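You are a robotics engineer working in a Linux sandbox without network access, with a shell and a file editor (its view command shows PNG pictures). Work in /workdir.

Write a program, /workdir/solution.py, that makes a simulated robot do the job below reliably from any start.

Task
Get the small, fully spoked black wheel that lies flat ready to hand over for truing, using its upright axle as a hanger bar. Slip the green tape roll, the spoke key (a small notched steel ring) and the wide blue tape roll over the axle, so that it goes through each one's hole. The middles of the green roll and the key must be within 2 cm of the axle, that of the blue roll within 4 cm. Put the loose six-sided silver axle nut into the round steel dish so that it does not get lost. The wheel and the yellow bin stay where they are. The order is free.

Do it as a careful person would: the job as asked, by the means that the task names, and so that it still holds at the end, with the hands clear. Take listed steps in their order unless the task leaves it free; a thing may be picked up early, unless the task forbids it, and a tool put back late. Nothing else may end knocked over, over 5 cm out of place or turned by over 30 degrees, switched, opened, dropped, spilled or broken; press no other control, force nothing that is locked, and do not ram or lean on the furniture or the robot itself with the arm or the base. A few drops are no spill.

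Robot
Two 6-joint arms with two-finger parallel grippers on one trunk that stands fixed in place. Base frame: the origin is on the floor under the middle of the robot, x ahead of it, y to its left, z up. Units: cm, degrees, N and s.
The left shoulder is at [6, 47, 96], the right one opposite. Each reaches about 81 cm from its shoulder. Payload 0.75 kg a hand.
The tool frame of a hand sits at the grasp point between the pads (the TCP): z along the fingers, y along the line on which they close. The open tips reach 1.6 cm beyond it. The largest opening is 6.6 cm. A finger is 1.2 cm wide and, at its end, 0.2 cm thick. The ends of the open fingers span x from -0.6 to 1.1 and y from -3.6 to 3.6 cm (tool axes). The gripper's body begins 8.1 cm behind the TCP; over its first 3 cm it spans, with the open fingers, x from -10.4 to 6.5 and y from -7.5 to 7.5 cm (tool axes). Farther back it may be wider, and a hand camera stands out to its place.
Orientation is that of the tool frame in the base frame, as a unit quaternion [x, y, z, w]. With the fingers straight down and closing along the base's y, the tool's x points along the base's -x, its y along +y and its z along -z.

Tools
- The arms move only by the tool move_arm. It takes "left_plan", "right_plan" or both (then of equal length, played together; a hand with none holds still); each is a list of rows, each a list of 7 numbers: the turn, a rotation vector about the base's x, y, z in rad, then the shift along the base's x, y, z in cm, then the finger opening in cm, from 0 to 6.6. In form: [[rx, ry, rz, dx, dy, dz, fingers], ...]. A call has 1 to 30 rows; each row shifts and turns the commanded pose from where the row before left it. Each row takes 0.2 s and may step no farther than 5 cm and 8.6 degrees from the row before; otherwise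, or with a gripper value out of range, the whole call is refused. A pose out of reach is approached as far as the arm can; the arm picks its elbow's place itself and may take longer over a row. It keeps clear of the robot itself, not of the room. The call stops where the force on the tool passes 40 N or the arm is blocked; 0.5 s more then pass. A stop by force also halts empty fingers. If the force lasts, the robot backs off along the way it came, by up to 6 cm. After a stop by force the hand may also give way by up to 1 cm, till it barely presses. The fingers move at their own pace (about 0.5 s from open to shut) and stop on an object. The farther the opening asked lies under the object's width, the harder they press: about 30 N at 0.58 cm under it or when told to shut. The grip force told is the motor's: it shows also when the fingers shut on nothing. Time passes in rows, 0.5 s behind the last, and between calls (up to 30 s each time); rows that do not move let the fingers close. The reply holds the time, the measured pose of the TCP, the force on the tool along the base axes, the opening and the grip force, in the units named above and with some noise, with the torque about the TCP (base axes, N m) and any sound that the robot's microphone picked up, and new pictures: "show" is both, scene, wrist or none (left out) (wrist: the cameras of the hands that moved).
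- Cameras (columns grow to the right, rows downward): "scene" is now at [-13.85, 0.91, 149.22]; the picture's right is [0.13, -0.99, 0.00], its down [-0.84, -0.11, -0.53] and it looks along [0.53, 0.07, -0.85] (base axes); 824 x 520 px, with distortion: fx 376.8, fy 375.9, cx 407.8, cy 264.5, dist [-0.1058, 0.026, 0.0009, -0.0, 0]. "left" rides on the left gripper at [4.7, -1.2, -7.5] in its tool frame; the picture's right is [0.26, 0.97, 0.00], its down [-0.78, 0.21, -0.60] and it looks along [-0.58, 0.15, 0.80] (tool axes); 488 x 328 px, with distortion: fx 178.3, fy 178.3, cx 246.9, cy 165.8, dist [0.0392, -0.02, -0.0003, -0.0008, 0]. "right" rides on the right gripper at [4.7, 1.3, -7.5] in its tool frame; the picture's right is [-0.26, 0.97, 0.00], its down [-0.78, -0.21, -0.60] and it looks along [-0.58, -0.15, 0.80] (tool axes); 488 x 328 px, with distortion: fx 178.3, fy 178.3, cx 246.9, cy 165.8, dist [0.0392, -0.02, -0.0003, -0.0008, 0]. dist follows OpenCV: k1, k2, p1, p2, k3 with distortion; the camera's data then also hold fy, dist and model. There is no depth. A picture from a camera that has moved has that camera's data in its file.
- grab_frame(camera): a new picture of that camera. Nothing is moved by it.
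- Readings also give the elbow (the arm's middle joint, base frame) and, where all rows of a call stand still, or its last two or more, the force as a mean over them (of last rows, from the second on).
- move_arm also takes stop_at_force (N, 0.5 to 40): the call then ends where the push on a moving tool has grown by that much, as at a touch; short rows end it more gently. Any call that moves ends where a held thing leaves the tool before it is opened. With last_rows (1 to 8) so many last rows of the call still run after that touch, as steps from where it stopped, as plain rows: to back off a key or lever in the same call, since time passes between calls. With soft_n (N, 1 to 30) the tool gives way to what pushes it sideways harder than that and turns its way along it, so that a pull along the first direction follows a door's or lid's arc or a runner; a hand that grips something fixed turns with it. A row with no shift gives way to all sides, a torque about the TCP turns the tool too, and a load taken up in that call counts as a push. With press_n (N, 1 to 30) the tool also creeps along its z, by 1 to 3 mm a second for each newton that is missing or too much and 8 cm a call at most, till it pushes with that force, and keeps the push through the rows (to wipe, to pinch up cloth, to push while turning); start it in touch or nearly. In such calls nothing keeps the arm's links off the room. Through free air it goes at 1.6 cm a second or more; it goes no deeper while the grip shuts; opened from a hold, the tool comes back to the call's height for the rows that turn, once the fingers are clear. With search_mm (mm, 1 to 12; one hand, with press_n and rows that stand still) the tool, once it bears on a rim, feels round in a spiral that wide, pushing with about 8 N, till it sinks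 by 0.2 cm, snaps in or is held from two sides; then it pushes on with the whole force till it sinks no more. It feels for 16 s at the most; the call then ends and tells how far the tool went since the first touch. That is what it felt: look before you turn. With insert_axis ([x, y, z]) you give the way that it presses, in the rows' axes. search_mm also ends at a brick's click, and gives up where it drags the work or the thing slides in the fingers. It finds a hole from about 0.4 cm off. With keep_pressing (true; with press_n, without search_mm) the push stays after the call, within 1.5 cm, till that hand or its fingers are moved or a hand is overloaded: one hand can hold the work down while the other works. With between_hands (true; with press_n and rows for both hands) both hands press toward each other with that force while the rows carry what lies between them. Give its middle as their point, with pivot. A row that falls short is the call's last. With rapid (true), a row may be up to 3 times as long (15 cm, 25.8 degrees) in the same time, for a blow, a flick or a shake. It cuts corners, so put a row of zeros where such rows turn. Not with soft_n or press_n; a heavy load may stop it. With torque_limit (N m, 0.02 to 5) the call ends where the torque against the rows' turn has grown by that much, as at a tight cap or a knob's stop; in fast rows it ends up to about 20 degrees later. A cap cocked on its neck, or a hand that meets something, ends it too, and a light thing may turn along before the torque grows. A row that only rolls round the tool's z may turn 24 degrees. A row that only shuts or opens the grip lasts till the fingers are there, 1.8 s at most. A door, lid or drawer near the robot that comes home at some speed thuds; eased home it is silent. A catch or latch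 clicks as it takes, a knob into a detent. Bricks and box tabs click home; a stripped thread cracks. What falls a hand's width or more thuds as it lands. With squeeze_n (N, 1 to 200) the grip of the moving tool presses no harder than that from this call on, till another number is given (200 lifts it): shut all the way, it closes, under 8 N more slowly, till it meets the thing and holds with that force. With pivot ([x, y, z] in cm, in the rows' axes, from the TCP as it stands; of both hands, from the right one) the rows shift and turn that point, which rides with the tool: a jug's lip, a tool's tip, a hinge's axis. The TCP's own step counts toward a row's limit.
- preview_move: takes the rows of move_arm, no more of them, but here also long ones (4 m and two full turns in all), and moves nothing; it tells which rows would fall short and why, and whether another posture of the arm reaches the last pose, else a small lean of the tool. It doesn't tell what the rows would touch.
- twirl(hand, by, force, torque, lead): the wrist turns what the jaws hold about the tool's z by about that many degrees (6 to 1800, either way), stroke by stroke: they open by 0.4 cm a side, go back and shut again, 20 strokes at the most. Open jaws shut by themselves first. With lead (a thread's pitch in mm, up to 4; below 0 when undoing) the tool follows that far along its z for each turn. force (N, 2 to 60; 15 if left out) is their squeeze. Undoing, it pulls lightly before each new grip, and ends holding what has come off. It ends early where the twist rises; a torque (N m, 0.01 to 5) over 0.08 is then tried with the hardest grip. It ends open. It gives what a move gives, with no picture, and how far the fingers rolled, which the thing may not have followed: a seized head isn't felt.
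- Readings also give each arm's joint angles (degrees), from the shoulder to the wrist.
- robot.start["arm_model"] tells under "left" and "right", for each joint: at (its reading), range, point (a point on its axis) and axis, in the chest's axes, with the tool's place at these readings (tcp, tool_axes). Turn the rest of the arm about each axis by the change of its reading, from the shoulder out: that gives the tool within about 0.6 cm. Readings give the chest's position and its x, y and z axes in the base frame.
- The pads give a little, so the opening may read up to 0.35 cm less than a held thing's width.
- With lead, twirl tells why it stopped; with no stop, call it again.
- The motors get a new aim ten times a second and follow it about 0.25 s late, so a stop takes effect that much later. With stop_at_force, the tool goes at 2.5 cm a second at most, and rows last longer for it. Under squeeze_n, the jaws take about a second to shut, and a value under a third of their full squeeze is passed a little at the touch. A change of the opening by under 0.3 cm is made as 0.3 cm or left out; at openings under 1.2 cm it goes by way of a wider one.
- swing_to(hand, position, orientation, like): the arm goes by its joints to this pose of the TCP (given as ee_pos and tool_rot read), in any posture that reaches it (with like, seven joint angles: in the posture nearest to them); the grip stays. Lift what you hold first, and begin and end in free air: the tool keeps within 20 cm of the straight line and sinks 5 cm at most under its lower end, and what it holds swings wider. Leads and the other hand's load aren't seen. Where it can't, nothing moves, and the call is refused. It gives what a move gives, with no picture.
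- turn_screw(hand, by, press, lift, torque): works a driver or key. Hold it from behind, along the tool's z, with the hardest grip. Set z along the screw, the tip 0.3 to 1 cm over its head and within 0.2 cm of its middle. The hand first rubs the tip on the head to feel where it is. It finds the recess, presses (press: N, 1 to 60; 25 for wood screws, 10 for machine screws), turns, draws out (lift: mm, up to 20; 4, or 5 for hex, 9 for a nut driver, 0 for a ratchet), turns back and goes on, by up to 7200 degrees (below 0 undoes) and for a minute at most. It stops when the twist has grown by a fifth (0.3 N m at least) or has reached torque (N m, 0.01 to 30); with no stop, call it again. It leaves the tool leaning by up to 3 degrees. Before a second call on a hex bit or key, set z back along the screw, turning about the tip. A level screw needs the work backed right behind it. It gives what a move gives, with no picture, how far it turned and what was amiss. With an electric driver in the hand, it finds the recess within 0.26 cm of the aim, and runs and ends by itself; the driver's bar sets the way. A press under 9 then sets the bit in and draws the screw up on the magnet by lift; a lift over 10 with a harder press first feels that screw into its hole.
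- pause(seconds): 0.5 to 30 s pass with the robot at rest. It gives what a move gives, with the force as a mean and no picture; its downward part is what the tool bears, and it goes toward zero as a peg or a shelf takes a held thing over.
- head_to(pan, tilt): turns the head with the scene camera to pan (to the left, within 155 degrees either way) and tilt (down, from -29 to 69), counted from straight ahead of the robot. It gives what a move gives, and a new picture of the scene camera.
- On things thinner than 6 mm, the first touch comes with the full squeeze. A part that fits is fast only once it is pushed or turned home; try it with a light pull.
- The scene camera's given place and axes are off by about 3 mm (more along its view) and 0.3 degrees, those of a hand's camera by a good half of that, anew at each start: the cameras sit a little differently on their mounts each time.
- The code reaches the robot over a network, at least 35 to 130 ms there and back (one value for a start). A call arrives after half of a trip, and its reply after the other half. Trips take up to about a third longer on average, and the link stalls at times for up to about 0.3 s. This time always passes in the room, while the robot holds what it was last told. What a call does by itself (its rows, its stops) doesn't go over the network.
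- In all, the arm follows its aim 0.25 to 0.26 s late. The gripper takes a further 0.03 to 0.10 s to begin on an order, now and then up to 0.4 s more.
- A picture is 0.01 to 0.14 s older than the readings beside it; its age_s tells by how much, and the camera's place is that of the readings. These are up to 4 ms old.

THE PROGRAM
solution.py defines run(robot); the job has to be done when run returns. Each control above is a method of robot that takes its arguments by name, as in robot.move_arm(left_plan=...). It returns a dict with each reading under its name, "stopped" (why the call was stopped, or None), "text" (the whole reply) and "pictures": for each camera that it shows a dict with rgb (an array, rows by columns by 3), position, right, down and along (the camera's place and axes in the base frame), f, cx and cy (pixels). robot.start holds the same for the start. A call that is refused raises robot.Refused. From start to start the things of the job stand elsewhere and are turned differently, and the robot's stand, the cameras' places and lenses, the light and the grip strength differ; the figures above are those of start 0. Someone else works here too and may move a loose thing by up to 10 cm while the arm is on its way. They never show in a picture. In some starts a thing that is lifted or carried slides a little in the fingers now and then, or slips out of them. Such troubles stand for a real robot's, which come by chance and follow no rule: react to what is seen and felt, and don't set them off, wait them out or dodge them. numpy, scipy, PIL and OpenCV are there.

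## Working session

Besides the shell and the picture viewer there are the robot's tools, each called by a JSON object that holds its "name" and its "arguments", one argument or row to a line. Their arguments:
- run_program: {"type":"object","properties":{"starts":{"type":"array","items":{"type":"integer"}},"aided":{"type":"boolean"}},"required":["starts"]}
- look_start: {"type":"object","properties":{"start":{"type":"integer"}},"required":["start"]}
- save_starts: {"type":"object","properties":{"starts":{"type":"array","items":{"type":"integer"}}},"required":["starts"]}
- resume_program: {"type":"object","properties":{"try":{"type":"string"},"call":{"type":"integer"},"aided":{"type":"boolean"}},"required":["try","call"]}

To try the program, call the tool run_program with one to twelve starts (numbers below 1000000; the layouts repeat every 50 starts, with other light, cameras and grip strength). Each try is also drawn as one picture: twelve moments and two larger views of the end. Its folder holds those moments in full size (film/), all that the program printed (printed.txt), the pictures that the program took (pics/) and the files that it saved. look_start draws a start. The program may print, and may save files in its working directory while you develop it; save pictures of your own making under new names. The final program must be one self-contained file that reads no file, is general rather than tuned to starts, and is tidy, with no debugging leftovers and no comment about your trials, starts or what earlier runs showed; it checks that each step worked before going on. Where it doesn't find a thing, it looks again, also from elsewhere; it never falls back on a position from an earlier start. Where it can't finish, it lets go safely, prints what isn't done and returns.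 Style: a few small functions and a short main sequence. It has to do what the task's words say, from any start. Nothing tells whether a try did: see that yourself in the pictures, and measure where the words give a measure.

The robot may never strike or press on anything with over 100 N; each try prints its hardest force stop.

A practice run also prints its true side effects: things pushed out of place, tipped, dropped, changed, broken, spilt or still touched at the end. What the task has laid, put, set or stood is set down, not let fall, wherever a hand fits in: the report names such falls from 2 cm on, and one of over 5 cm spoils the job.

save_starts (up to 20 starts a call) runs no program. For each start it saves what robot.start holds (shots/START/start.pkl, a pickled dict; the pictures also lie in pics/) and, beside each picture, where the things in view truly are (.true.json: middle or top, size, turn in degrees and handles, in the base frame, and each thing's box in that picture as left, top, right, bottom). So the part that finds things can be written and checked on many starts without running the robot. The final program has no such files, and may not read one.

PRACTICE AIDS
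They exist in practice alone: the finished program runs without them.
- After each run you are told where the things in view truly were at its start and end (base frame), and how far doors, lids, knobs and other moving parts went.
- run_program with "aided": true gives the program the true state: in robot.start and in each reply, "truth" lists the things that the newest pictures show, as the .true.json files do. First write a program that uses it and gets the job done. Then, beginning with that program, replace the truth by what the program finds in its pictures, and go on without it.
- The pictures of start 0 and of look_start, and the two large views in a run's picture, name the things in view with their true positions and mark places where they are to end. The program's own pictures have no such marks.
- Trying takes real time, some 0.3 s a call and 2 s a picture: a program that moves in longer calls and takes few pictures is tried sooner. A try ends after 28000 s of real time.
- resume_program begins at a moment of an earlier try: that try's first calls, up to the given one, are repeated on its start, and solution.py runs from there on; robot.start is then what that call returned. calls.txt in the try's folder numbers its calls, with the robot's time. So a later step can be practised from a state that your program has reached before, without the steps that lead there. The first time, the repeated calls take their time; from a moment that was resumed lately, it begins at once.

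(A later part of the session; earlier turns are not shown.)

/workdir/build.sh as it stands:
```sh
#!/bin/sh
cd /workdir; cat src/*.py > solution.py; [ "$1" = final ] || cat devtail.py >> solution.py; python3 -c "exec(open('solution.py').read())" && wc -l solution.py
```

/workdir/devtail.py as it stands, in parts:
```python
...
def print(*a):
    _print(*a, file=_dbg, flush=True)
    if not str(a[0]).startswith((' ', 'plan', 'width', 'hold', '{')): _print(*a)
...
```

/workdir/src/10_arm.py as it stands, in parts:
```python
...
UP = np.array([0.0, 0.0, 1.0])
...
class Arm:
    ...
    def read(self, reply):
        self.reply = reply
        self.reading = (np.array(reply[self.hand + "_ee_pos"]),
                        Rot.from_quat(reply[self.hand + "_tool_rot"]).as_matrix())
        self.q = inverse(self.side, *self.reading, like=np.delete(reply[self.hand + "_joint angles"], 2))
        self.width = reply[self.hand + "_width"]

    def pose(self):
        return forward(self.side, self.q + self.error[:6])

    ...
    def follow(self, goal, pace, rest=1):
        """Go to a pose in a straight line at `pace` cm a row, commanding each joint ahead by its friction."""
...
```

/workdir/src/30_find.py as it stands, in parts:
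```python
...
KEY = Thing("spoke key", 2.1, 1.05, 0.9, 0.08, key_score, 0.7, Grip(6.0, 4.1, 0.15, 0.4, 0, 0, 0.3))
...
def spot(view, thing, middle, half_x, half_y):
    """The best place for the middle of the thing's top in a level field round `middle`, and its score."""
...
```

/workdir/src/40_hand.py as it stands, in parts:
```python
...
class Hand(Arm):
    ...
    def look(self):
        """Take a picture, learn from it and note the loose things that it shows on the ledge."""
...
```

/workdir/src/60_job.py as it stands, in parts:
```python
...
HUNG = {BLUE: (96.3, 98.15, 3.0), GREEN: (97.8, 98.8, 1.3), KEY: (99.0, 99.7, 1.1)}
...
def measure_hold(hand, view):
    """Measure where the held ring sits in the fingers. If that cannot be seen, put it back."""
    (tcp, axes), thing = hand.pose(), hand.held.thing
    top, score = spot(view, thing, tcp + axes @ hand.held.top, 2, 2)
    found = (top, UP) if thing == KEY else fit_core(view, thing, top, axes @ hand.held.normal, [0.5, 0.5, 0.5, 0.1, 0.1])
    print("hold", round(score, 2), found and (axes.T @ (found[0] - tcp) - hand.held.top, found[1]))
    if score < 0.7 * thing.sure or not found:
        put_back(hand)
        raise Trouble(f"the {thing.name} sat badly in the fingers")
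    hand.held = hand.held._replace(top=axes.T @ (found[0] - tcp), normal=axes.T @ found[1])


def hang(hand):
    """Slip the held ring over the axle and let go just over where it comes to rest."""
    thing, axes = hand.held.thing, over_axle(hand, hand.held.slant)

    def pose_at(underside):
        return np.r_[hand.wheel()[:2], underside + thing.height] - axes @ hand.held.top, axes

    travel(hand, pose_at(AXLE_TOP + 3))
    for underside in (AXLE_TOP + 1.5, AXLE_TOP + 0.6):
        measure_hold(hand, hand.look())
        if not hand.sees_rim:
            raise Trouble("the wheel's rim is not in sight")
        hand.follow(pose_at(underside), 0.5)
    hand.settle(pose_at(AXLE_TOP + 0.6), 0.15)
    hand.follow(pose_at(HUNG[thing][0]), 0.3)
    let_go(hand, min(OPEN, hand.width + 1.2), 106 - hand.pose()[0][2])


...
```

{"name": "run_program", "arguments": {
  "starts": [0,2,3,5,6,7,8,9],
  "aided": true
}}

```text
start 0: the program ran to its end; ended at 227 s after 137 calls; force stops 0; side effects: none; picture: runs/011_start0/film.png
truly, at the start (base frame, cm): front axle nut middle [60.5, 26.3, 78.4], turned -144.0 degrees; steel parts dish middle [50.9, 40.3, 80.1], turned -53.0 degrees; insulating tape middle [51.0, -24.6, 78.9], turned 44.0 degrees; small laced wheel middle [50.0, 0.0, 92.8], turned -90.0 degrees; spoke key middle [59.1, -40.0, 78.4], turned -95.0 degrees; masking tape middle [42.5, -41.8, 79.2], turned -28.0 degrees; parts bin middle [50.0, 0.0, 84.2], turned -90.0 degrees
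truly, at the end (base frame, cm): front axle nut middle [51.5, 38.6, 79.8], turned -156.0 degrees; steel parts dish middle [50.9, 40.3, 80.1], turned -53.0 degrees; insulating tape middle [49.9, -0.2, 97.9], turned 39.0 degrees; small laced wheel middle [50.0, 0.0, 92.8], turned -90.0 degrees; spoke key middle [49.8, -0.7, 99.2], turned -81.0 degrees; masking tape middle [49.9, 0.0, 96.9], turned -17.0 degrees; reflector bag middle [68.2, -36.4, 81.1], turned -90.0 degrees; spanner middle [48.0, -65.0, 78.4], turned -8.0 degrees

start 2: the program ran to its end; ended at 289 s after 179 calls; force stops 0; side effects: none; picture: runs/011_start2/film.png
truly, at the start (base frame, cm): front axle nut middle [60.3, 43.9, 78.4], turned 148.0 degrees; steel parts dish middle [44.7, 41.0, 80.1], turned 56.0 degrees; insulating tape middle [43.8, -18.6, 78.9], turned 162.0 degrees; small laced wheel middle [50.0, -5.0, 92.8], turned -90.0 degrees; spoke key middle [56.9, -26.1, 78.4], turned -43.0 degrees; masking tape middle [46.0, -41.7, 79.2], turned -106.0 degrees; parts bin middle [50.0, -5.0, 84.2], turned -90.0 degrees
truly, at the end (base frame, cm): front axle nut middle [45.4, 39.5, 79.8], turned 119.0 degrees; steel parts dish middle [44.7, 41.0, 80.1], turned 56.0 degrees; insulating tape middle [50.1, -4.7, 97.7], turned 165.0 degrees; small laced wheel middle [50.0, -5.0, 92.8], turned -90.0 degrees; spoke key middle [50.2, -4.5, 99.2], turned -49.0 degrees; masking tape middle [50.0, -5.1, 96.9], turned -104.0 degrees; reflector bag middle [68.3, -41.4, 81.1], turned -90.0 degrees; spanner middle [48.0, -70.0, 78.4], turned -8.0 degrees
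again: the blue tape roll is not where it was
again: right arm stopped: stopped in row 4 (right hand): the held thing left the tool; the commanded pose is now the measured one

start 3: the program ran to its end; ended at 221 s after 126 calls; force stops 0; side effects: none; picture: runs/011_start3/film.png
truly, at the start (base frame, cm): front axle nut middle [53.4, 11.3, 78.4], turned -70.0 degrees; steel parts dish middle [39.1, 36.5, 80.1], turned -41.0 degrees; insulating tape middle [34.9, -47.4, 78.9], turned 111.0 degrees; small laced wheel middle [45.0, -10.0, 92.8], turned -90.0 degrees; spoke key middle [42.1, -38.3, 78.4], turned -159.0 degrees; masking tape middle [45.0, -60.3, 79.2], turned -90.0 degrees; parts bin middle [45.0, -10.0, 84.2], turned -90.0 degrees; reflector bag middle [63.2, -46.4, 81.1], turned -90.0 degrees
truly, at the end (base frame, cm): front axle nut middle [39.8, 34.9, 79.8], turned -65.0 degrees; steel parts dish middle [39.1, 36.5, 80.1], turned -41.0 degrees; insulating tape middle [45.3, -9.8, 97.8], turned 120.0 degrees; small laced wheel middle [45.0, -10.0, 92.8], turned -90.0 degrees; spoke key middle [45.5, -9.7, 99.2], turned -146.0 degrees; masking tape middle [45.2, -9.9, 96.9], turned -58.0 degrees; reflector bag middle [63.2, -46.4, 81.1], turned -90.0 degrees; spanner middle [43.0, -75.0, 78.4], turned -8.0 degrees

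start 5: the program ran to its end; ended at 213 s after 125 calls; force stops 0; side effects: none; picture: runs/011_start5/film.png
truly, at the start (base frame, cm): front axle nut middle [45.4, 15.5, 78.4], turned -135.0 degrees; steel parts dish middle [35.1, 39.2, 80.1], turned -14.0 degrees; insulating tape middle [34.0, -36.7, 78.9], turned -80.0 degrees; small laced wheel middle [40.0, -5.0, 92.8], turned -90.0 degrees; spoke key middle [46.1, -26.5, 78.4], turned 41.0 degrees; masking tape middle [35.0, -49.6, 79.2], turned -10.0 degrees; parts bin middle [40.0, -5.0, 84.2], turned -90.0 degrees
truly, at the end (base frame, cm): front axle nut middle [35.4, 38.0, 79.8], turned -126.0 degrees; steel parts dish middle [35.1, 39.2, 80.1], turned -14.0 degrees; insulating tape middle [40.1, -4.9, 97.9], turned -81.0 degrees; small laced wheel middle [40.0, -5.0, 92.8], turned -90.0 degrees; spoke key middle [40.4, -4.5, 99.2], turned 30.0 degrees; masking tape middle [40.2, -4.9, 96.9], turned -7.0 degrees; reflector bag middle [58.3, -41.4, 81.1], turned -90.0 degrees; spanner middle [38.0, -70.0, 78.4], turned -8.0 degrees

start 6: the program ran to its end; ended at 300 s after 179 calls; force stops 0; side effects: none; picture: runs/011_start6/film.png
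truly, at the start (base frame, cm): front axle nut middle [59.1, 47.0, 78.4], turned 165.0 degrees; steel parts dish middle [44.8, 57.4, 80.1], turned -33.0 degrees; insulating tape middle [49.7, -23.3, 78.9], turned -33.0 degrees; small laced wheel middle [50.0, -5.0, 92.8], turned -90.0 degrees; spoke key middle [59.5, -23.9, 78.4], turned 33.0 degrees; masking tape middle [45.7, -46.2, 79.2], turned 25.0 degrees; parts bin middle [50.0, -5.0, 84.2], turned -90.0 degrees
truly, at the end (base frame, cm): front axle nut middle [45.5, 56.3, 79.8], turned 120.0 degrees; steel parts dish middle [44.8, 57.4, 80.1], turned -33.0 degrees; insulating tape middle [50.6, -4.9, 97.8], turned -53.0 degrees; small laced wheel middle [50.0, -5.0, 92.8], turned -90.0 degrees; spoke key middle [50.6, -5.0, 99.3], turned 54.0 degrees; masking tape middle [50.0, -4.8, 96.9], turned 29.0 degrees; reflector bag middle [68.2, -41.4, 81.1], turned -90.0 degrees; spanner middle [48.0, -70.0, 78.4], turned -8.0 degrees
again: the spoke key is not where it was
again: right arm stopped: stopped in row 4 (right hand): the held thing left the tool; the commanded pose is now the measured one

start 7: the program ran to its end; ended at 302 s after 178 calls; force stops 0; side effects: none; picture: runs/011_start7/film.png
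truly, at the start (base frame, cm): front axle nut middle [54.7, 49.2, 78.4], turned -178.0 degrees; steel parts dish middle [43.7, 68.7, 80.1], turned 104.0 degrees; insulating tape middle [36.0, -15.8, 78.9], turned -141.0 degrees; small laced wheel middle [45.0, 0.0, 92.8], turned -90.0 degrees; spoke key middle [52.4, -17.4, 78.4], turned 42.0 degrees; masking tape middle [40.6, -31.7, 79.2], turned 38.0 degrees; parts bin middle [45.0, 0.0, 84.2], turned -90.0 degrees
truly, at the end (base frame, cm): front axle nut middle [44.6, 67.1, 79.8], turned 152.0 degrees; steel parts dish middle [43.7, 68.7, 80.1], turned 104.0 degrees; insulating tape middle [45.1, 0.5, 97.9], turned -117.0 degrees; small laced wheel middle [45.1, 0.2, 92.8], turned -90.0 degrees; spoke key middle [45.1, 0.7, 99.3], turned 56.0 degrees; masking tape middle [45.1, 0.4, 96.9], turned 55.0 degrees; reflector bag middle [63.3, -36.4, 81.1], turned -90.0 degrees; spanner middle [43.0, -65.0, 78.4], turned -8.0 degrees
again: the green tape roll sat badly in the fingers

start 8: the program ran to its end; ended at 242 s after 142 calls; force stops 0; side effects: none; picture: runs/011_start8/film.png
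truly, at the start (base frame, cm): front axle nut middle [54.6, 39.9, 78.4], turned 105.0 degrees; steel parts dish middle [36.6, 47.4, 80.1], turned -101.0 degrees; insulating tape middle [45.0, -24.4, 78.9], turned -51.0 degrees; small laced wheel middle [45.0, -10.0, 92.8], turned -90.0 degrees; spoke key middle [42.0, -33.9, 78.4], turned 88.0 degrees; masking tape middle [37.3, -51.7, 79.2], turned 21.0 degrees; parts bin middle [45.0, -10.0, 84.2], turned -90.0 degrees
truly, at the end (base frame, cm): front axle nut middle [37.5, 45.9, 79.8], turned 123.0 degrees; steel parts dish middle [36.6, 47.4, 80.1], turned -101.0 degrees; insulating tape middle [45.3, -9.7, 97.8], turned -46.0 degrees; small laced wheel middle [45.0, -10.0, 92.8], turned -90.0 degrees; spoke key middle [45.4, -9.6, 99.3], turned 101.0 degrees; masking tape middle [45.0, -9.8, 96.9], turned 33.0 degrees; reflector bag middle [63.2, -46.4, 81.1], turned -90.0 degrees; spanner middle [43.0, -75.0, 78.4], turned -8.0 degrees
truly, parts that move: bleed button slides from 0 (shut) to 4 (open) mm: -0 at the start, -0 to -0 on the way, -0 at the end
again: the spoke key is not where it was

start 9: the program ran to its end; ended at 241 s after 139 calls; force stops 0; side effects: none; picture: runs/011_start9/film.png
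truly, at the start (base frame, cm): front axle nut middle [44.4, 31.5, 78.4], turned 142.0 degrees; steel parts dish middle [42.2, 52.4, 80.1], turned 120.0 degrees; insulating tape middle [32.9, -27.4, 78.9], turned 24.0 degrees; small laced wheel middle [45.0, -10.0, 92.8], turned -90.0 degrees; spoke key middle [51.0, -22.8, 78.4], turned -39.0 degrees; masking tape middle [43.1, -49.9, 79.2], turned 144.0 degrees; parts bin middle [45.0, -10.0, 84.2], turned -90.0 degrees
truly, at the end (base frame, cm): front axle nut middle [42.8, 51.0, 79.8], turned 119.0 degrees; steel parts dish middle [42.2, 52.4, 80.1], turned 120.0 degrees; insulating tape middle [45.4, -9.9, 97.8], turned 30.0 degrees; small laced wheel middle [45.0, -10.0, 92.8], turned -90.0 degrees; spoke key middle [45.4, -9.6, 99.3], turned -43.0 degrees; masking tape middle [45.2, -9.5, 96.9], turned 162.0 degrees; reflector bag middle [63.2, -46.4, 81.1], turned -90.0 degrees; spanner middle [43.0, -75.0, 78.4], turned -8.0 degrees
again: the axle nut is not where it was
```

```bash
cd /workdir; for s in 2 6 7; do echo == $s; grep -n -B7 -A7 -E "left the tool; |sat badly" runs/011_start$s/dbg.txt | cut -c1-220; done; grep -h "^hold" runs/011_start*/dbg.txt | cut -c1-120 | awk 'NR<=80'
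```

```text
== 2
20-  look 8 r t=48 tcp-W [-12.11 -42.11  84.34] w 4.0 F 6 ledge (16, 16, 0.05, 0.04) rim None {'blue': [-7.8, -44.2, 80.4]}
21-       true W [50. -5.] {'green': ([-6.2, -13.6, 78.9], 0), 'key': ([6.9, -21.1, 78.4], 0), 'blue': ([-8.2, -44.3, 79.2], 0)}
22-  look 9 r t=51 tcp-W [-12.05 -42.29  82.75] w 4.0 F 5 ledge (11, 11, 0.03, 0.03) rim None {'blue': [-7.8, -44.2, 80.4]}
23-       true W [50. -5.] {'green': ([-6.2, -13.6, 78.9], 0), 'key': ([6.9, -21.1, 78.4], 0), 'blue': ([-8.2, -44.3, 79.2], 0)}
24-  look 10 r t=53 tcp-W [-11.88 -42.28  82.82] w 4.0 F 9 ledge (11, 11, 0.05, 0.03) rim None {'blue': [-7.8, -44.2, 80.4]}
25-       true W [50. -5.] {'green': ([-6.2, -13.6, 78.9], 0), 'key': ([6.9, -21.1, 78.4], 0), 'blue': ([-8.2, -44.3, 79.2], 0)}
26-width 1.76 [ 0.08 -0.01  0.05]
27:  !! call 36 stopped in row 4 (right hand): the held thing left the tool; the commanded pose is now the measured one | []
28:again: right arm stopped: stopped in row 4 (right hand): the held thing left the tool; the commanded pose is now the measured one
29-  look 11 r t=67 tcp-W [ -2.95 -38.19  97.23] w 6.58 F 12 ledge (68, 59, 0.08, 0.05) rim None {'blue': [-7.5, -44.0, 80.5], 'green': [-6.1, -13.7, 79.9], 'key': [7.0, -21.1, 78.9]}
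30-       true W [50. -5.] {'green': ([-6.2, -13.6, 78.9], 0), 'key': ([6.9, -21.1, 78.4], 0), 'blue': ([-7.8, -44.1, 79.2], 0)}
31-plan blue tape roll (np.int64(60), 37, 4.65) 4.38 [0.  0.  2.8]
32-  look 12 r t=72 tcp-W [-11.77 -42.18  86.22] w 6.58 F 7 ledge (28, 28, 0.07, 0.04) rim None {'blue': [-7.5, -44.0, 80.5]}
33-       true W [50. -5.] {'green': ([-6.2, -13.6, 78.9], 0), 'key': ([6.9, -21.1, 78.4], 0), 'blue': ([-7.8, -44.1, 79.2], 0)}
34-  look 13 r t=74 tcp-W [-11.76 -42.18  84.42] w 3.99 F 6 ledge (17, 17, 0.05, 0.04) rim None {'blue': [-7.5, -44.0, 80.4]}
35-       true W [50. -5.] {'green': ([-6.2, -13.6, 78.9], 0), 'key': ([6.9, -21.1, 78.4], 0), 'blue': ([-7.8, -44.1, 79.2], 0)}
== 6
60-  look 21 r t=140 tcp-W [  2.41 -25.72  80.99] w 6.01 F 12 ledge (14, 13, 0.08, 0.08) rim None {}
61-       true W [50. -5.] {'green': ([0.6, 0.2, 97.8], 21), 'key': ([6.2, -11.4, 78.4], 0), 'blue': ([0.0, 0.2, 96.9], 0)}
62-  look 22 r t=146 tcp-W [  4.89 -15.91  79.37] w 6.01 F 16 ledge (0, 0, 0) rim None {'key': [6.2, -11.4, 78.9]}
63-       true W [50. -5.] {'green': ([0.6, 0.2, 97.8], 21), 'key': ([6.2, -11.4, 78.4], 0), 'blue': ([0.0, 0.2, 96.9], 0)}
64-  look 23 r t=149 tcp-W [  5.99 -12.1   79.49] w 6.01 F 17 ledge (0, 0, 0) rim None {'key': [6.2, -11.4, 78.9]}
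65-       true W [50. -5.] {'green': ([0.6, 0.2, 97.8], 21), 'key': ([6.2, -11.4, 78.4], 0), 'blue': ([0.0, 0.2, 96.9], 0)}
66-width 4.05 [0.11 0.11 0.13]
67:  !! call 89 stopped in row 4 (right hand): the held thing left the tool; the commanded pose is now the measured one | []
68:again: right arm stopped: stopped in row 4 (right hand): the held thing left the tool; the commanded pose is now the measured one
69-  look 24 r t=168 tcp-W [ -2.96 -37.83  97.87] w 6.58 F 5 ledge (78, 72, 0.12, 0.03) rim None {'key': [3.1, -24.8, 78.9]}
70-       true W [50. -5.] {'green': ([0.6, 0.2, 97.8], 21), 'key': ([3.2, -24.7, 78.4], 0), 'blue': ([0.0, 0.2, 96.9], 0)}
71-plan spoke key (np.int64(60), 37, 0) 2.95 [-0.5  -0.87  0.3 ]
72-  look 25 r t=173 tcp-W [  2.45 -25.83  86.79] w 6.58 F 5 ledge (27, 24, 0.05, 0.03) rim None {'key': [3.2, -24.8, 78.9]}
73-       true W [50. -5.] {'green': ([0.6, 0.2, 97.8], 21), 'key': ([3.2, -24.7, 78.4], 0), 'blue': ([0.0, 0.2, 96.9], 0)}
74-  look 26 r t=176 tcp-W [  2.41 -26.03  81.73] w 5.98 F 5 ledge (17, 13, 0.09, 0.09) rim None {'key': [3.2, -24.7, 78.9]}
75-       true W [50. -5.] {'green': ([0.6, 0.2, 97.8], 21), 'key': ([3.2, -24.7, 78.4], 0), 'blue': ([0.0, 0.2, 96.9], 0)}
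== 7
35-  look 13 r t=87 tcp-W [ -9.76 -16.5   79.99] w 6.58 F 9 ledge (0, 0, 0) rim None {'green': [-9.4, -15.9, 80.0]}
36-       true W [45.  0.] {'green': ([-9.0, -15.8, 78.9], 0), 'key': ([7.4, -17.4, 78.4], 0), 'blue': ([0.1, 0.2, 96.9], 0)}
37-width 6.08 [ 0.11 -0.11 -0.01]
38-  look 14 r t=101 tcp-W [  0.06  -1.01 104.6 ] w 5.86 F 19 ledge (0, 0, 0) rim 62 {}
39-       held est [  0.13  -0.2  103.88]
40-       true W [45.  0.] {'green': ([0.4, 0.2, 102.5], 1), 'key': ([7.4, -17.4, 78.4], 0), 'blue': ([0.1, 0.2, 96.9], 0)}
41-hold 0.21 (array([-0.89,  0.15,  0.86]), array([ 0.01, -0.02,  1.  ]))
42:again: the green tape roll sat badly in the fingers
43-  look 15 r t=122 tcp-W [ -3.   -38.2   96.66] w 6.6 F 11 ledge (75, 71, 0.16, 0.04) rim None {'green': [-9.1, -16.0, 79.9], 'key': [6.8, -17.7, 78.9]}
44-       true W [45.1  0.2] {'green': ([-8.7, -15.8, 78.9], 0), 'key': ([7.3, -17.6, 78.4], 0), 'blue': ([0.0, 0.1, 96.9], 0)}
45-plan green tape roll (np.int64(65), 47, 0) 0.61 [-2.54 -5.44  0.2 ]
46-  look 16 r t=127 tcp-W [-11.95 -22.18  85.79] w 6.6 F 6 ledge (11, 10, 0.15, 0.05) rim None {'green': [-9.1, -16.0, 79.9], 'key': [6.8, -17.7, 78.9]}
47-       true W [45.1  0.2] {'green': ([-8.7, -15.8, 78.9], 0), 'key': ([7.3, -17.6, 78.4], 0), 'blue': ([0.0, 0.1, 96.9], 0)}
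48-  look 17 r t=130 tcp-W [-11.84 -22.05  81.37] w 6.6 F 11 ledge (3, 0, 0) rim None {'green': [-9.1, -16.0, 79.9]}
49-       true W [45.1  0.2] {'green': ([-8.7, -15.8, 78.9], 0), 'key': ([7.3, -17.6, 78.4], 0), 'blue': ([0.0, 0.1, 96.9], 0)}
hold 0.93 (array([-0.09,  0.15, -0.02]), array([-0.01, -0.02,  1.  ]))
hold 0.94 (array([-0.03,  0.03, -0.01]), array([ 0.  , -0.03,  1.  ]))
hold: hangs blue tape roll [-0.17  0.11  5.35] 0.93
hold 0.94 (array([ 0.05, -0.15,  0.06]), array([0., 0., 1.]))
hold 0.95 (array([ 0.02,  0.  , -0.04]), array([0.01, 0.01, 1.  ]))
hold: hangs green tape roll [-0.63 -0.29  6.  ] 0.83
hold 0.89 (array([0.05, 0.08, 0.04]), array([0., 0., 1.]))
hold 1.0 (array([ 0.01, -0.  ,  0.01]), array([0., 0., 1.]))
hold: hangs spoke key [-0.37 -0.67  6.9 ] 1.06
hold 0.93 (array([-0.2 , -0.06, -0.1 ]), array([-0.01, -0.02,  1.  ]))
hold 0.93 (array([-0.  ,  0.01, -0.06]), array([-0.01, -0.02,  1.  ]))
hold: hangs blue tape roll [-0.21 -0.13  5.35] 0.92
hold 0.93 (array([0.17, 0.17, 0.07]), array([0.01, 0.  , 1.  ]))
hold 0.94 (array([ 0.04,  0.02, -0.04]), array([0.01, 0.01, 1.  ]))
hold: hangs green tape roll [0.27 0.35 6.  ] 0.73
hold 0.89 (array([0.12, 0.07, 0.1 ]), array([0., 0., 1.]))
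hold 1.05 (array([-0.03,  0.04, -0.03]), array([0., 0., 1.]))
hold: hangs spoke key [0.12 0.48 6.9 ] 1.08
hold 0.93 (array([-0.23, -0.01, -0.16]), array([0.01, 0.01, 1.  ]))
hold 0.91 (array([-0.01,  0.01,  0.01]), array([0.02, 0.01, 1.  ]))
hold: hangs blue tape roll [-0.23  0.07  5.36] 0.91
hold 0.92 (array([ 0.06,  0.31, -0.06]), array([0.01, 0.01, 1.  ]))
hold 0.9 (array([-0.01, -0.03,  0.  ]), array([ 0.01, -0.01,  1.  ]))
hold: hangs green tape roll [0.24 0.08 6.01] 0.83
hold 0.81 (array([0.06, 0.13, 0.05]), array([0., 0., 1.]))
hold 0.81 (array([-0.07, -0.01, -0.05]), array([0., 0., 1.]))
hold: hangs spoke key [0.26 0.19 6.91] 1.18
hold 0.95 (array([-0.29, -0.08, -0.19]), array([ 0., -0.,  1.]))
hold 0.96 (array([ 0.03,  0.  , -0.  ]), array([0.01, 0.  , 1.  ]))
hold: hangs blue tape roll [-0.17  0.01  5.35] 0.94
hold 0.9 (array([ 0.02, -0.03,  0.03]), array([0.  , 0.01, 1.  ]))
hold 0.9 (array([-0.01, -0.02,  0.02]), array([0., 0., 1.]))
hold: hangs green tape roll [0.22 0.1  6.  ] 0.82
hold 0.89 (array([ 0.01, -0.01,  0.01]), array([0., 0., 1.]))
hold 0.99 (array([-0.04, -0.  , -0.03]), array([0., 0., 1.]))
hold: hangs spoke key [0.1  0.44 6.9 ] 1.24
hold 0.93 (array([-0.37, -0.07, -0.31]), array([0.  , 0.01, 1.  ]))
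hold 0.94 (array([ 0.01,  0.02, -0.03]), array([0.01, 0.01, 1.  ]))
hold: hangs blue tape roll [-0.27  0.15  5.36] 0.94
hold 0.88 (array([-0.04,  0.04,  0.05]), array([ 0., -0.,  1.]))
hold 0.92 (array([-0., -0., -0.]), array([ 0.01, -0.  ,  1.  ]))
hold: hangs green tape roll [0.54 0.19 6.01] 0.76
hold 0.9 (array([ 0.05, -0.1 ,  0.04]), array([0., 0., 1.]))
hold 0.93 (array([0.01, 0.02, 0.01]), array([0., 0., 1.]))
hold: hangs spoke key [ 0.6  -0.    6.91] 1.13
hold 0.9 (array([-0.2 ,  0.11, -0.  ]), array([-0.03, -0.05,  1.  ]))
hold 0.91 (array([0.01, 0.  , 0.02]), array([-0.03, -0.06,  1.  ]))
hold: hangs blue tape roll [-0.11 -0.01  5.35] 0.94
hold 0.21 (array([-0.89,  0.15,  0.86]), array([ 0.01, -0.02,  1.  ]))
hold 0.88 (array([-0.03, -0.16, -0.03]), array([ 0.01, -0.  ,  1.  ]))
hold 0.92 (array([ 0.03, -0.01, -0.  ]), array([ 0.02, -0.01,  1.  ]))
hold: hangs green tape roll [-0.22  0.37  6.  ] 0.73
hold 1.13 (array([0.07, 0.06, 0.06]), array([0., 0., 1.]))
hold 1.22 (array([0.01, 0.01, 0.01]), array([0., 0., 1.]))
hold: hangs spoke key [-0.17  0.29  6.9 ] 1.06
hold 0.94 (array([-0.17, -0.1 , -0.16]), array([0.01, 0.01, 1.  ]))
hold 0.93 (array([-0.02,  0.  ,  0.01]), array([0.01, 0.01, 1.  ]))
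hold: hangs blue tape roll [-0.24  0.03  5.35] 0.93
hold 0.92 (array([-0.02, -0.06,  0.  ]), array([ 0.01, -0.01,  1.  ]))
hold 0.93 (array([0.02, 0.03, 0.01]), array([ 0.01, -0.  ,  1.  ]))
hold: hangs green tape roll [0.39 0.35 6.  ] 0.73
hold 0.86 (array([0.  , 0.04, 0.  ]), array([0., 0., 1.]))
hold 0.98 (array([0.02, 0.02, 0.01]), array([0., 0., 1.]))
hold: hangs spoke key [0.31 0.28 6.9 ] 1.07
hold 0.89 (array([-0.32, -0.2 , -0.12]), array([ 0.01, -0.03,  1.  ]))
hold 0.91 (array([0.02, 0.01, 0.06]), array([ 0.  , -0.02,  1.  ]))
hold: hangs blue tape roll [0.31 0.56 5.35] 0.93
hold 0.91 (array([ 0.01,  0.01, -0.02]), array([ 0.02, -0.  ,  1.  ]))
hold 0.9 (array([0.03, 0.05, 0.  ]), array([ 0.02, -0.  ,  1.  ]))
hold: hangs green tape roll [ 0.69 -0.22  6.  ] 0.83
hold 1.07 (array([ 0.06, -0.03,  0.06]), array([0., 0., 1.]))
hold 1.07 (array([0.03, 0.03, 0.03]), array([0., 0., 1.]))
hold: hangs spoke key [0.67 0.31 6.9 ] 1.13
```

```bash
cd /workdir && python3 - <<'E'
p='/workdir/src/60_job.py'; s=open(p).read()
s=s.replace('''    top, score = spot(view, thing, tcp + axes @ hand.held.top, 2, 2)
''','''    sunk = [0] if thing == KEY else [0, 0.6, 1.2, 1.8]
    top, score = max((spot(view, thing, tcp + axes @ hand.held.top - by * UP, 2, 2) for by in sunk), key=lambda find: find[1])
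''')
s=s.replace('''    hand.follow(pose_at(HUNG[thing][0]), 0.3)
''','''    hand.follow(pose_at(HUNG[thing][0]), 0.3)
    print("hold at rest", hand.pose()[0] - pose_at(HUNG[thing][0])[0]); hand.look()
''')
open(p,'w').write(s)
E
./build.sh
```

```text
965 solution.py
```

{"name": "run_program", "arguments": {
  "starts": [10,16,24,30,36,13,17,18,21,22,27,28],
  "aided": true
}}

```text
start 10: the program ran to its end; ended at 239 s after 142 calls; force stops 0; side effects: none; picture: runs/012_start10/film.png
truly, at the start (base frame, cm): front axle nut middle [39.3, 41.0, 78.4], turned -78.0 degrees; steel parts dish middle [50.5, 62.0, 80.1], turned -2.0 degrees; insulating tape middle [35.4, -18.3, 78.9], turned 55.0 degrees; small laced wheel middle [45.0, -5.0, 92.8], turned -90.0 degrees; spoke key middle [54.9, -17.4, 78.4], turned 66.0 degrees; masking tape middle [41.7, -42.9, 79.2], turned -45.0 degrees; parts bin middle [45.0, -5.0, 84.2], turned -90.0 degrees
truly, at the end (base frame, cm): front axle nut middle [51.4, 60.9, 79.8], turned -93.0 degrees; steel parts dish middle [50.5, 62.0, 80.1], turned -2.0 degrees; insulating tape middle [44.7, -5.4, 97.8], turned 61.0 degrees; small laced wheel middle [45.0, -5.0, 92.8], turned -90.0 degrees; spoke key middle [44.6, -5.5, 99.3], turned 101.0 degrees; masking tape middle [44.9, -5.2, 96.9], turned -33.0 degrees; reflector bag middle [63.2, -41.4, 81.1], turned -90.0 degrees; spanner middle [43.0, -70.0, 78.4], turned -8.0 degrees
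truly, parts that move: bleed button slides from 0 (shut) to 4 (open) mm: -0 at the start, -0 to -0 on the way, -0 at the end

start 16: the program ran to its end; ended at 226 s after 128 calls; force stops 0; side effects: none; picture: runs/012_start16/film.png
truly, at the start (base frame, cm): front axle nut middle [49.2, 6.3, 78.4], turned 47.0 degrees; steel parts dish middle [41.4, 37.8, 80.1], turned -81.0 degrees; insulating tape middle [41.4, -32.2, 78.9], turned -71.0 degrees; small laced wheel middle [45.0, -5.0, 92.8], turned -90.0 degrees; spoke key middle [45.9, -42.7, 78.4], turned -117.0 degrees; masking tape middle [45.0, -53.4, 79.2], turned -90.0 degrees; parts bin middle [45.0, -5.0, 84.2], turned -90.0 degrees
truly, at the end (base frame, cm): front axle nut middle [42.2, 36.2, 79.8], turned 77.0 degrees; steel parts dish middle [41.4, 37.8, 80.1], turned -81.0 degrees; insulating tape middle [45.0, -4.7, 97.9], turned -61.0 degrees; small laced wheel middle [45.0, -5.0, 92.8], turned -90.0 degrees; spoke key middle [45.1, -4.4, 99.3], turned -109.0 degrees; masking tape middle [44.8, -4.8, 96.9], turned -67.0 degrees; reflector bag middle [63.2, -41.4, 81.1], turned -90.0 degrees; spanner middle [43.0, -70.0, 78.4], turned -8.0 degrees

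start 24: the program ran to its end; ended at 490 s after 280 calls; force stops 0; side effects: parts dish was pushed out of place; picture: runs/012_start24/film.png
truly, at the start (base frame, cm): front axle nut middle [50.7, 7.5, 78.4], turned -147.0 degrees; steel parts dish middle [42.8, 21.2, 80.1], turned -97.0 degrees; insulating tape middle [41.3, -40.7, 78.9], turned 20.0 degrees; small laced wheel middle [45.0, -5.0, 92.8], turned -90.0 degrees; spoke key middle [51.0, -36.2, 78.4], turned -169.0 degrees; masking tape middle [45.0, -60.4, 79.2], turned -90.0 degrees; parts bin middle [45.0, -5.0, 84.2], turned -90.0 degrees
truly, at the end (base frame, cm): front axle nut middle [51.1, 7.1, 78.4], turned -143.0 degrees; steel parts dish middle [48.7, 17.5, 80.1], turned -69.0 degrees; insulating tape middle [45.1, -5.2, 97.9], turned 40.0 degrees; small laced wheel middle [45.0, -4.9, 92.8], turned -89.0 degrees; spoke key middle [45.4, -5.4, 99.3], turned -150.0 degrees; masking tape middle [45.1, -4.9, 96.9], turned -74.0 degrees; tiny yellow leaf middle [63.5, 61.5, 78.1], turned -90.0 degrees; nipple tray middle [45.5, 82.0, 78.8], turned -90.0 degrees; reflector bag middle [63.3, -41.4, 81.1], turned -90.0 degrees; spanner middle [43.0, -70.0, 78.4], turned -8.0 degrees; bleed button middle [38.5, 98.9, 82.8], slid to -0.0 (shut 0.0, open 0.4)
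truly, parts that move: bleed button slides from 0 (shut) to 4 (open) mm: -0 at the start, -0 to -0 on the way, -0 at the end
again: the axle nut is not where it was
again: the axle nut is not where it was
again: the axle nut is not where it was
again: the axle nut is not in sight
again: the axle nut is not in sight
again: the axle nut is not in sight
again: the axle nut is not in sight
again: the axle nut is not in sight
NOT DONE axle nut

start 30: the program ran to its end; ended at 251 s after 151 calls; force stops 0; side effects: none; picture: runs/012_start30/film.png
truly, at the start (base frame, cm): front axle nut middle [55.4, 33.3, 78.4], turned 53.0 degrees; steel parts dish middle [45.8, 59.9, 80.1], turned -135.0 degrees; insulating tape middle [38.2, -20.1, 78.9], turned 119.0 degrees; small laced wheel middle [50.0, -5.0, 92.8], turned -90.0 degrees; spoke key middle [60.2, -16.8, 78.4], turned -92.0 degrees; masking tape middle [49.3, -42.7, 79.2], turned -82.0 degrees; parts bin middle [50.0, -5.0, 84.2], turned -90.0 degrees
truly, at the end (base frame, cm): front axle nut middle [46.7, 58.8, 79.8], turned 62.0 degrees; steel parts dish middle [45.8, 59.9, 80.1], turned -135.0 degrees; insulating tape middle [50.1, -4.7, 97.7], turned 134.0 degrees; small laced wheel middle [50.0, -5.0, 92.8], turned -90.0 degrees; spoke key middle [50.2, -4.5, 99.2], turned -78.0 degrees; masking tape middle [50.0, -5.1, 96.9], turned -74.0 degrees; reflector bag middle [68.2, -41.4, 81.1], turned -90.0 degrees; spanner middle [48.0, -70.0, 78.4], turned -8.0 degrees
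truly, parts that move: spoke turns from -132 (shut) to 132 (open) degrees: 6 at the start, 6 to 6 on the way, 6 at the end; bleed button slides from 0 (shut) to 4 (open) mm: -0 at the start, -0 to -0 on the way, -0 at the end

start 36: the program ran to its end; ended at 522 s after 308 calls; force stops 0; side effects: none; picture: runs/012_start36/film.png
truly, at the start (base frame, cm): front axle nut middle [44.0, 16.1, 78.4], turned 156.0 degrees; steel parts dish middle [44.8, 26.7, 80.1], turned -88.0 degrees; insulating tape middle [36.7, -30.2, 78.9], turned 54.0 degrees; small laced wheel middle [45.0, 0.0, 92.8], turned -90.0 degrees; spoke key middle [51.9, -23.2, 78.4], turned 40.0 degrees; masking tape middle [45.0, -48.0, 79.2], turned -90.0 degrees; parts bin middle [45.0, 0.0, 84.2], turned -90.0 degrees
truly, at the end (base frame, cm): front axle nut middle [44.1, 14.7, 78.4], turned 155.0 degrees; steel parts dish middle [44.3, 24.0, 80.1], turned -79.0 degrees; insulating tape middle [45.3, 0.3, 97.7], turned 63.0 degrees; small laced wheel middle [45.0, 0.1, 92.8], turned -90.0 degrees; spoke key middle [45.4, 0.3, 99.2], turned 50.0 degrees; masking tape middle [45.1, 0.4, 96.9], turned -74.0 degrees; tiny yellow leaf middle [63.5, 66.5, 78.1], turned -90.0 degrees; nipple tray middle [45.5, 87.0, 78.8], turned -90.0 degrees; reflector bag middle [63.2, -36.4, 81.1], turned -90.0 degrees; spanner middle [43.0, -65.0, 78.4], turned -8.0 degrees; bleed button middle [38.5, 103.9, 82.8], slid to -0.0 (shut 0.0, open 0.4)
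truly, parts that move: bleed button slides from 0 (shut) to 4 (open) mm: -0 at the start, -0 to -0 on the way, -0 at the end
again: the blue tape roll is not where it was
again: the axle nut is not where it was
again: the axle nut is not in sight
again: the axle nut is not in sight
again: the axle nut is not in sight
again: the axle nut is not in sight
again: the axle nut is not in sight
again: the axle nut is not in sight
again: the axle nut is not in sight
NOT DONE axle nut

start 13: the program ran to its end; ended at 264 s after 160 calls; force stops 0; side effects: none; picture: runs/012_start13/film.png
truly, at the start (base frame, cm): front axle nut middle [55.4, 42.2, 78.4], turned 11.0 degrees; steel parts dish middle [39.6, 55.3, 80.1], turned 70.0 degrees; insulating tape middle [33.7, -30.4, 78.9], turned -55.0 degrees; small laced wheel middle [45.0, -5.0, 92.8], turned -90.0 degrees; spoke key middle [49.5, -20.2, 78.4], turned -76.0 degrees; masking tape middle [48.9, -41.3, 79.2], turned -62.0 degrees; parts bin middle [45.0, -5.0, 84.2], turned -90.0 degrees
truly, at the end (base frame, cm): front axle nut middle [40.2, 53.8, 79.8], turned 1.0 degrees; steel parts dish middle [39.6, 55.3, 80.1], turned 70.0 degrees; insulating tape middle [45.1, -4.7, 97.8], turned -54.0 degrees; small laced wheel middle [45.0, -5.0, 92.8], turned -90.0 degrees; spoke key middle [45.0, -4.5, 99.2], turned -59.0 degrees; masking tape middle [44.9, -4.6, 96.9], turned -49.0 degrees; reflector bag middle [63.2, -41.4, 81.1], turned -90.0 degrees; spanner middle [43.0, -70.0, 78.4], turned -8.0 degrees
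again: the blue tape roll is not where it was
again: the green tape roll is not where it was
again: right arm stopped: stopped in row 4 (right hand): the held thing left the tool; the commanded pose is now the measured one

start 17: the program ran to its end; ended at 237 s after 143 calls; force stops 0; side effects: none; picture: runs/012_start17/film.png
truly, at the start (base frame, cm): front axle nut middle [45.7, 29.7, 78.4], turned -105.0 degrees; steel parts dish middle [43.8, 53.6, 80.1], turned 52.0 degrees; insulating tape middle [32.9, -27.7, 78.9], turned 8.0 degrees; small laced wheel middle [40.0, -5.0, 92.8], turned -90.0 degrees; spoke key middle [39.1, -17.9, 78.4], turned 119.0 degrees; masking tape middle [31.7, -41.9, 79.2], turned -145.0 degrees; parts bin middle [40.0, -5.0, 84.2], turned -90.0 degrees
truly, at the end (base frame, cm): front axle nut middle [44.4, 52.3, 79.8], turned -123.0 degrees; steel parts dish middle [43.8, 53.6, 80.1], turned 52.0 degrees; insulating tape middle [40.0, -5.7, 97.8], turned -2.0 degrees; small laced wheel middle [40.0, -5.0, 92.8], turned -90.0 degrees; spoke key middle [40.0, -5.7, 99.3], turned 118.0 degrees; masking tape middle [40.4, -5.6, 96.9], turned -133.0 degrees; reflector bag middle [58.3, -41.4, 81.1], turned -90.0 degrees; spanner middle [38.0, -70.0, 78.4], turned -8.0 degrees
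again: the blue tape roll is not where it was
again: the wheel's rim is not in sight

start 18: the program ran to its end; ended at 261 s after 149 calls; force stops 0; side effects: none; picture: runs/012_start18/film.png
truly, at the start (base frame, cm): front axle nut middle [47.0, 16.3, 78.4], turned 112.0 degrees; steel parts dish middle [37.4, 45.9, 80.1], turned -106.0 degrees; insulating tape middle [43.2, -36.3, 78.9], turned -109.0 degrees; small laced wheel middle [45.0, 0.0, 92.8], turned -90.0 degrees; spoke key middle [46.4, -24.0, 78.4], turned 114.0 degrees; masking tape middle [45.0, -48.9, 79.2], turned -90.0 degrees; parts bin middle [45.0, 0.0, 84.2], turned -90.0 degrees
truly, at the end (base frame, cm): front axle nut middle [38.3, 44.4, 79.8], turned 142.0 degrees; steel parts dish middle [37.4, 45.9, 80.1], turned -106.0 degrees; insulating tape middle [45.1, -0.3, 97.9], turned -95.0 degrees; small laced wheel middle [45.0, 0.0, 92.8], turned -90.0 degrees; spoke key middle [45.4, -0.6, 99.2], turned 123.0 degrees; masking tape middle [45.2, 0.3, 96.9], turned -65.0 degrees; reflector bag middle [63.2, -36.4, 81.1], turned -90.0 degrees; spanner middle [43.0, -65.0, 78.4], turned -8.0 degrees
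again: the blue tape roll is not where it was

start 21: the program ran to its end; ended at 243 s after 140 calls; force stops 0; side effects: none; picture: runs/012_start21/film.png
truly, at the start (base frame, cm): front axle nut middle [58.7, 34.5, 78.4], turned 124.0 degrees; steel parts dish middle [50.2, 54.0, 80.1], turned 129.0 degrees; insulating tape middle [38.5, -29.9, 78.9], turned -70.0 degrees; small laced wheel middle [50.0, -5.0, 92.8], turned -90.0 degrees; spoke key middle [47.6, -19.0, 78.4], turned -119.0 degrees; masking tape middle [53.0, -36.9, 79.2], turned -26.0 degrees; parts bin middle [50.0, -5.0, 84.2], turned -90.0 degrees
truly, at the end (base frame, cm): front axle nut middle [51.1, 52.5, 79.8], turned 100.0 degrees; steel parts dish middle [50.2, 54.0, 80.1], turned 129.0 degrees; insulating tape middle [49.8, -5.4, 97.8], turned -74.0 degrees; small laced wheel middle [50.0, -5.0, 92.8], turned -90.0 degrees; spoke key middle [49.8, -5.6, 99.2], turned -123.0 degrees; masking tape middle [49.9, -4.9, 96.9], turned -17.0 degrees; reflector bag middle [68.2, -41.4, 81.1], turned -90.0 degrees; spanner middle [48.0, -70.0, 78.4], turned -8.0 degrees
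again: the blue tape roll is not where it was

start 22: the program ran to its end; ended at 218 s after 129 calls; force stops 0; side effects: none; picture: runs/012_start22/film.png
truly, at the start (base frame, cm): front axle nut middle [48.6, 30.3, 78.4], turned -6.0 degrees; steel parts dish middle [44.1, 51.1, 80.1], turned 143.0 degrees; insulating tape middle [38.1, -26.0, 78.9], turned -154.0 degrees; small laced wheel middle [50.0, 0.0, 92.8], turned -90.0 degrees; spoke key middle [47.2, -14.5, 78.4], turned -11.0 degrees; masking tape middle [46.0, -41.2, 79.2], turned 49.0 degrees; parts bin middle [50.0, 0.0, 84.2], turned -90.0 degrees
truly, at the end (base frame, cm): front axle nut middle [44.8, 49.6, 79.8], turned 59.0 degrees; steel parts dish middle [44.1, 51.1, 80.1], turned 143.0 degrees; insulating tape middle [50.2, -0.3, 97.9], turned -155.0 degrees; small laced wheel middle [50.0, 0.0, 92.8], turned -90.0 degrees; spoke key middle [50.4, -0.5, 99.3], turned -16.0 degrees; masking tape middle [50.2, -0.2, 96.9], turned 50.0 degrees; reflector bag middle [68.2, -36.4, 81.1], turned -90.0 degrees; spanner middle [48.0, -65.0, 78.4], turned -8.0 degrees

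start 27: the program ran to its end; ended at 228 s after 137 calls; force stops 0; side effects: none; picture: runs/012_start27/film.png
truly, at the start (base frame, cm): front axle nut middle [52.4, 28.3, 78.4], turned 107.0 degrees; steel parts dish middle [37.7, 39.2, 80.1], turned -84.0 degrees; insulating tape middle [41.3, -24.9, 78.9], turned 85.0 degrees; small laced wheel middle [45.0, -10.0, 92.8], turned -90.0 degrees; spoke key middle [47.5, -34.6, 78.4], turned -122.0 degrees; masking tape middle [41.1, -47.2, 79.2], turned -75.0 degrees; parts bin middle [45.0, -10.0, 84.2], turned -90.0 degrees
truly, at the end (base frame, cm): front axle nut middle [38.4, 37.7, 79.8], turned 116.0 degrees; steel parts dish middle [37.7, 39.2, 80.1], turned -84.0 degrees; insulating tape middle [45.0, -9.5, 97.8], turned 97.0 degrees; small laced wheel middle [45.0, -10.0, 92.8], turned -90.0 degrees; spoke key middle [45.1, -9.4, 99.3], turned -105.0 degrees; masking tape middle [45.1, -9.8, 96.9], turned -64.0 degrees; reflector bag middle [63.3, -46.4, 81.1], turned -90.0 degrees; spanner middle [43.0, -75.0, 78.4], turned -8.0 degrees
again: the axle nut is not where it was

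start 28: the program ran to its end; ended at 216 s after 125 calls; force stops 0; side effects: none; picture: runs/012_start28/film.png
truly, at the start (base frame, cm): front axle nut middle [50.1, 5.5, 78.4], turned 75.0 degrees; steel parts dish middle [41.3, 37.6, 80.1], turned -54.0 degrees; insulating tape middle [34.1, -50.8, 78.9], turned -114.0 degrees; small laced wheel middle [45.0, -10.0, 92.8], turned -90.0 degrees; spoke key middle [51.2, -37.7, 78.4], turned 107.0 degrees; masking tape middle [47.6, -55.6, 79.2], turned 84.0 degrees
truly, at the end (base frame, cm): front axle nut middle [42.1, 36.2, 79.8], turned 117.0 degrees; steel parts dish middle [41.3, 37.6, 80.1], turned -54.0 degrees; insulating tape middle [44.9, -9.7, 97.8], turned -96.0 degrees; small laced wheel middle [45.0, -10.0, 92.8], turned -90.0 degrees; spoke key middle [44.8, -9.5, 99.2], turned 119.0 degrees; masking tape middle [44.6, -9.5, 96.9], turned 100.0 degrees; reflector bag middle [63.3, -46.4, 81.1], turned -90.0 degrees; spanner middle [43.0, -75.0, 78.4], turned -8.0 degrees
```

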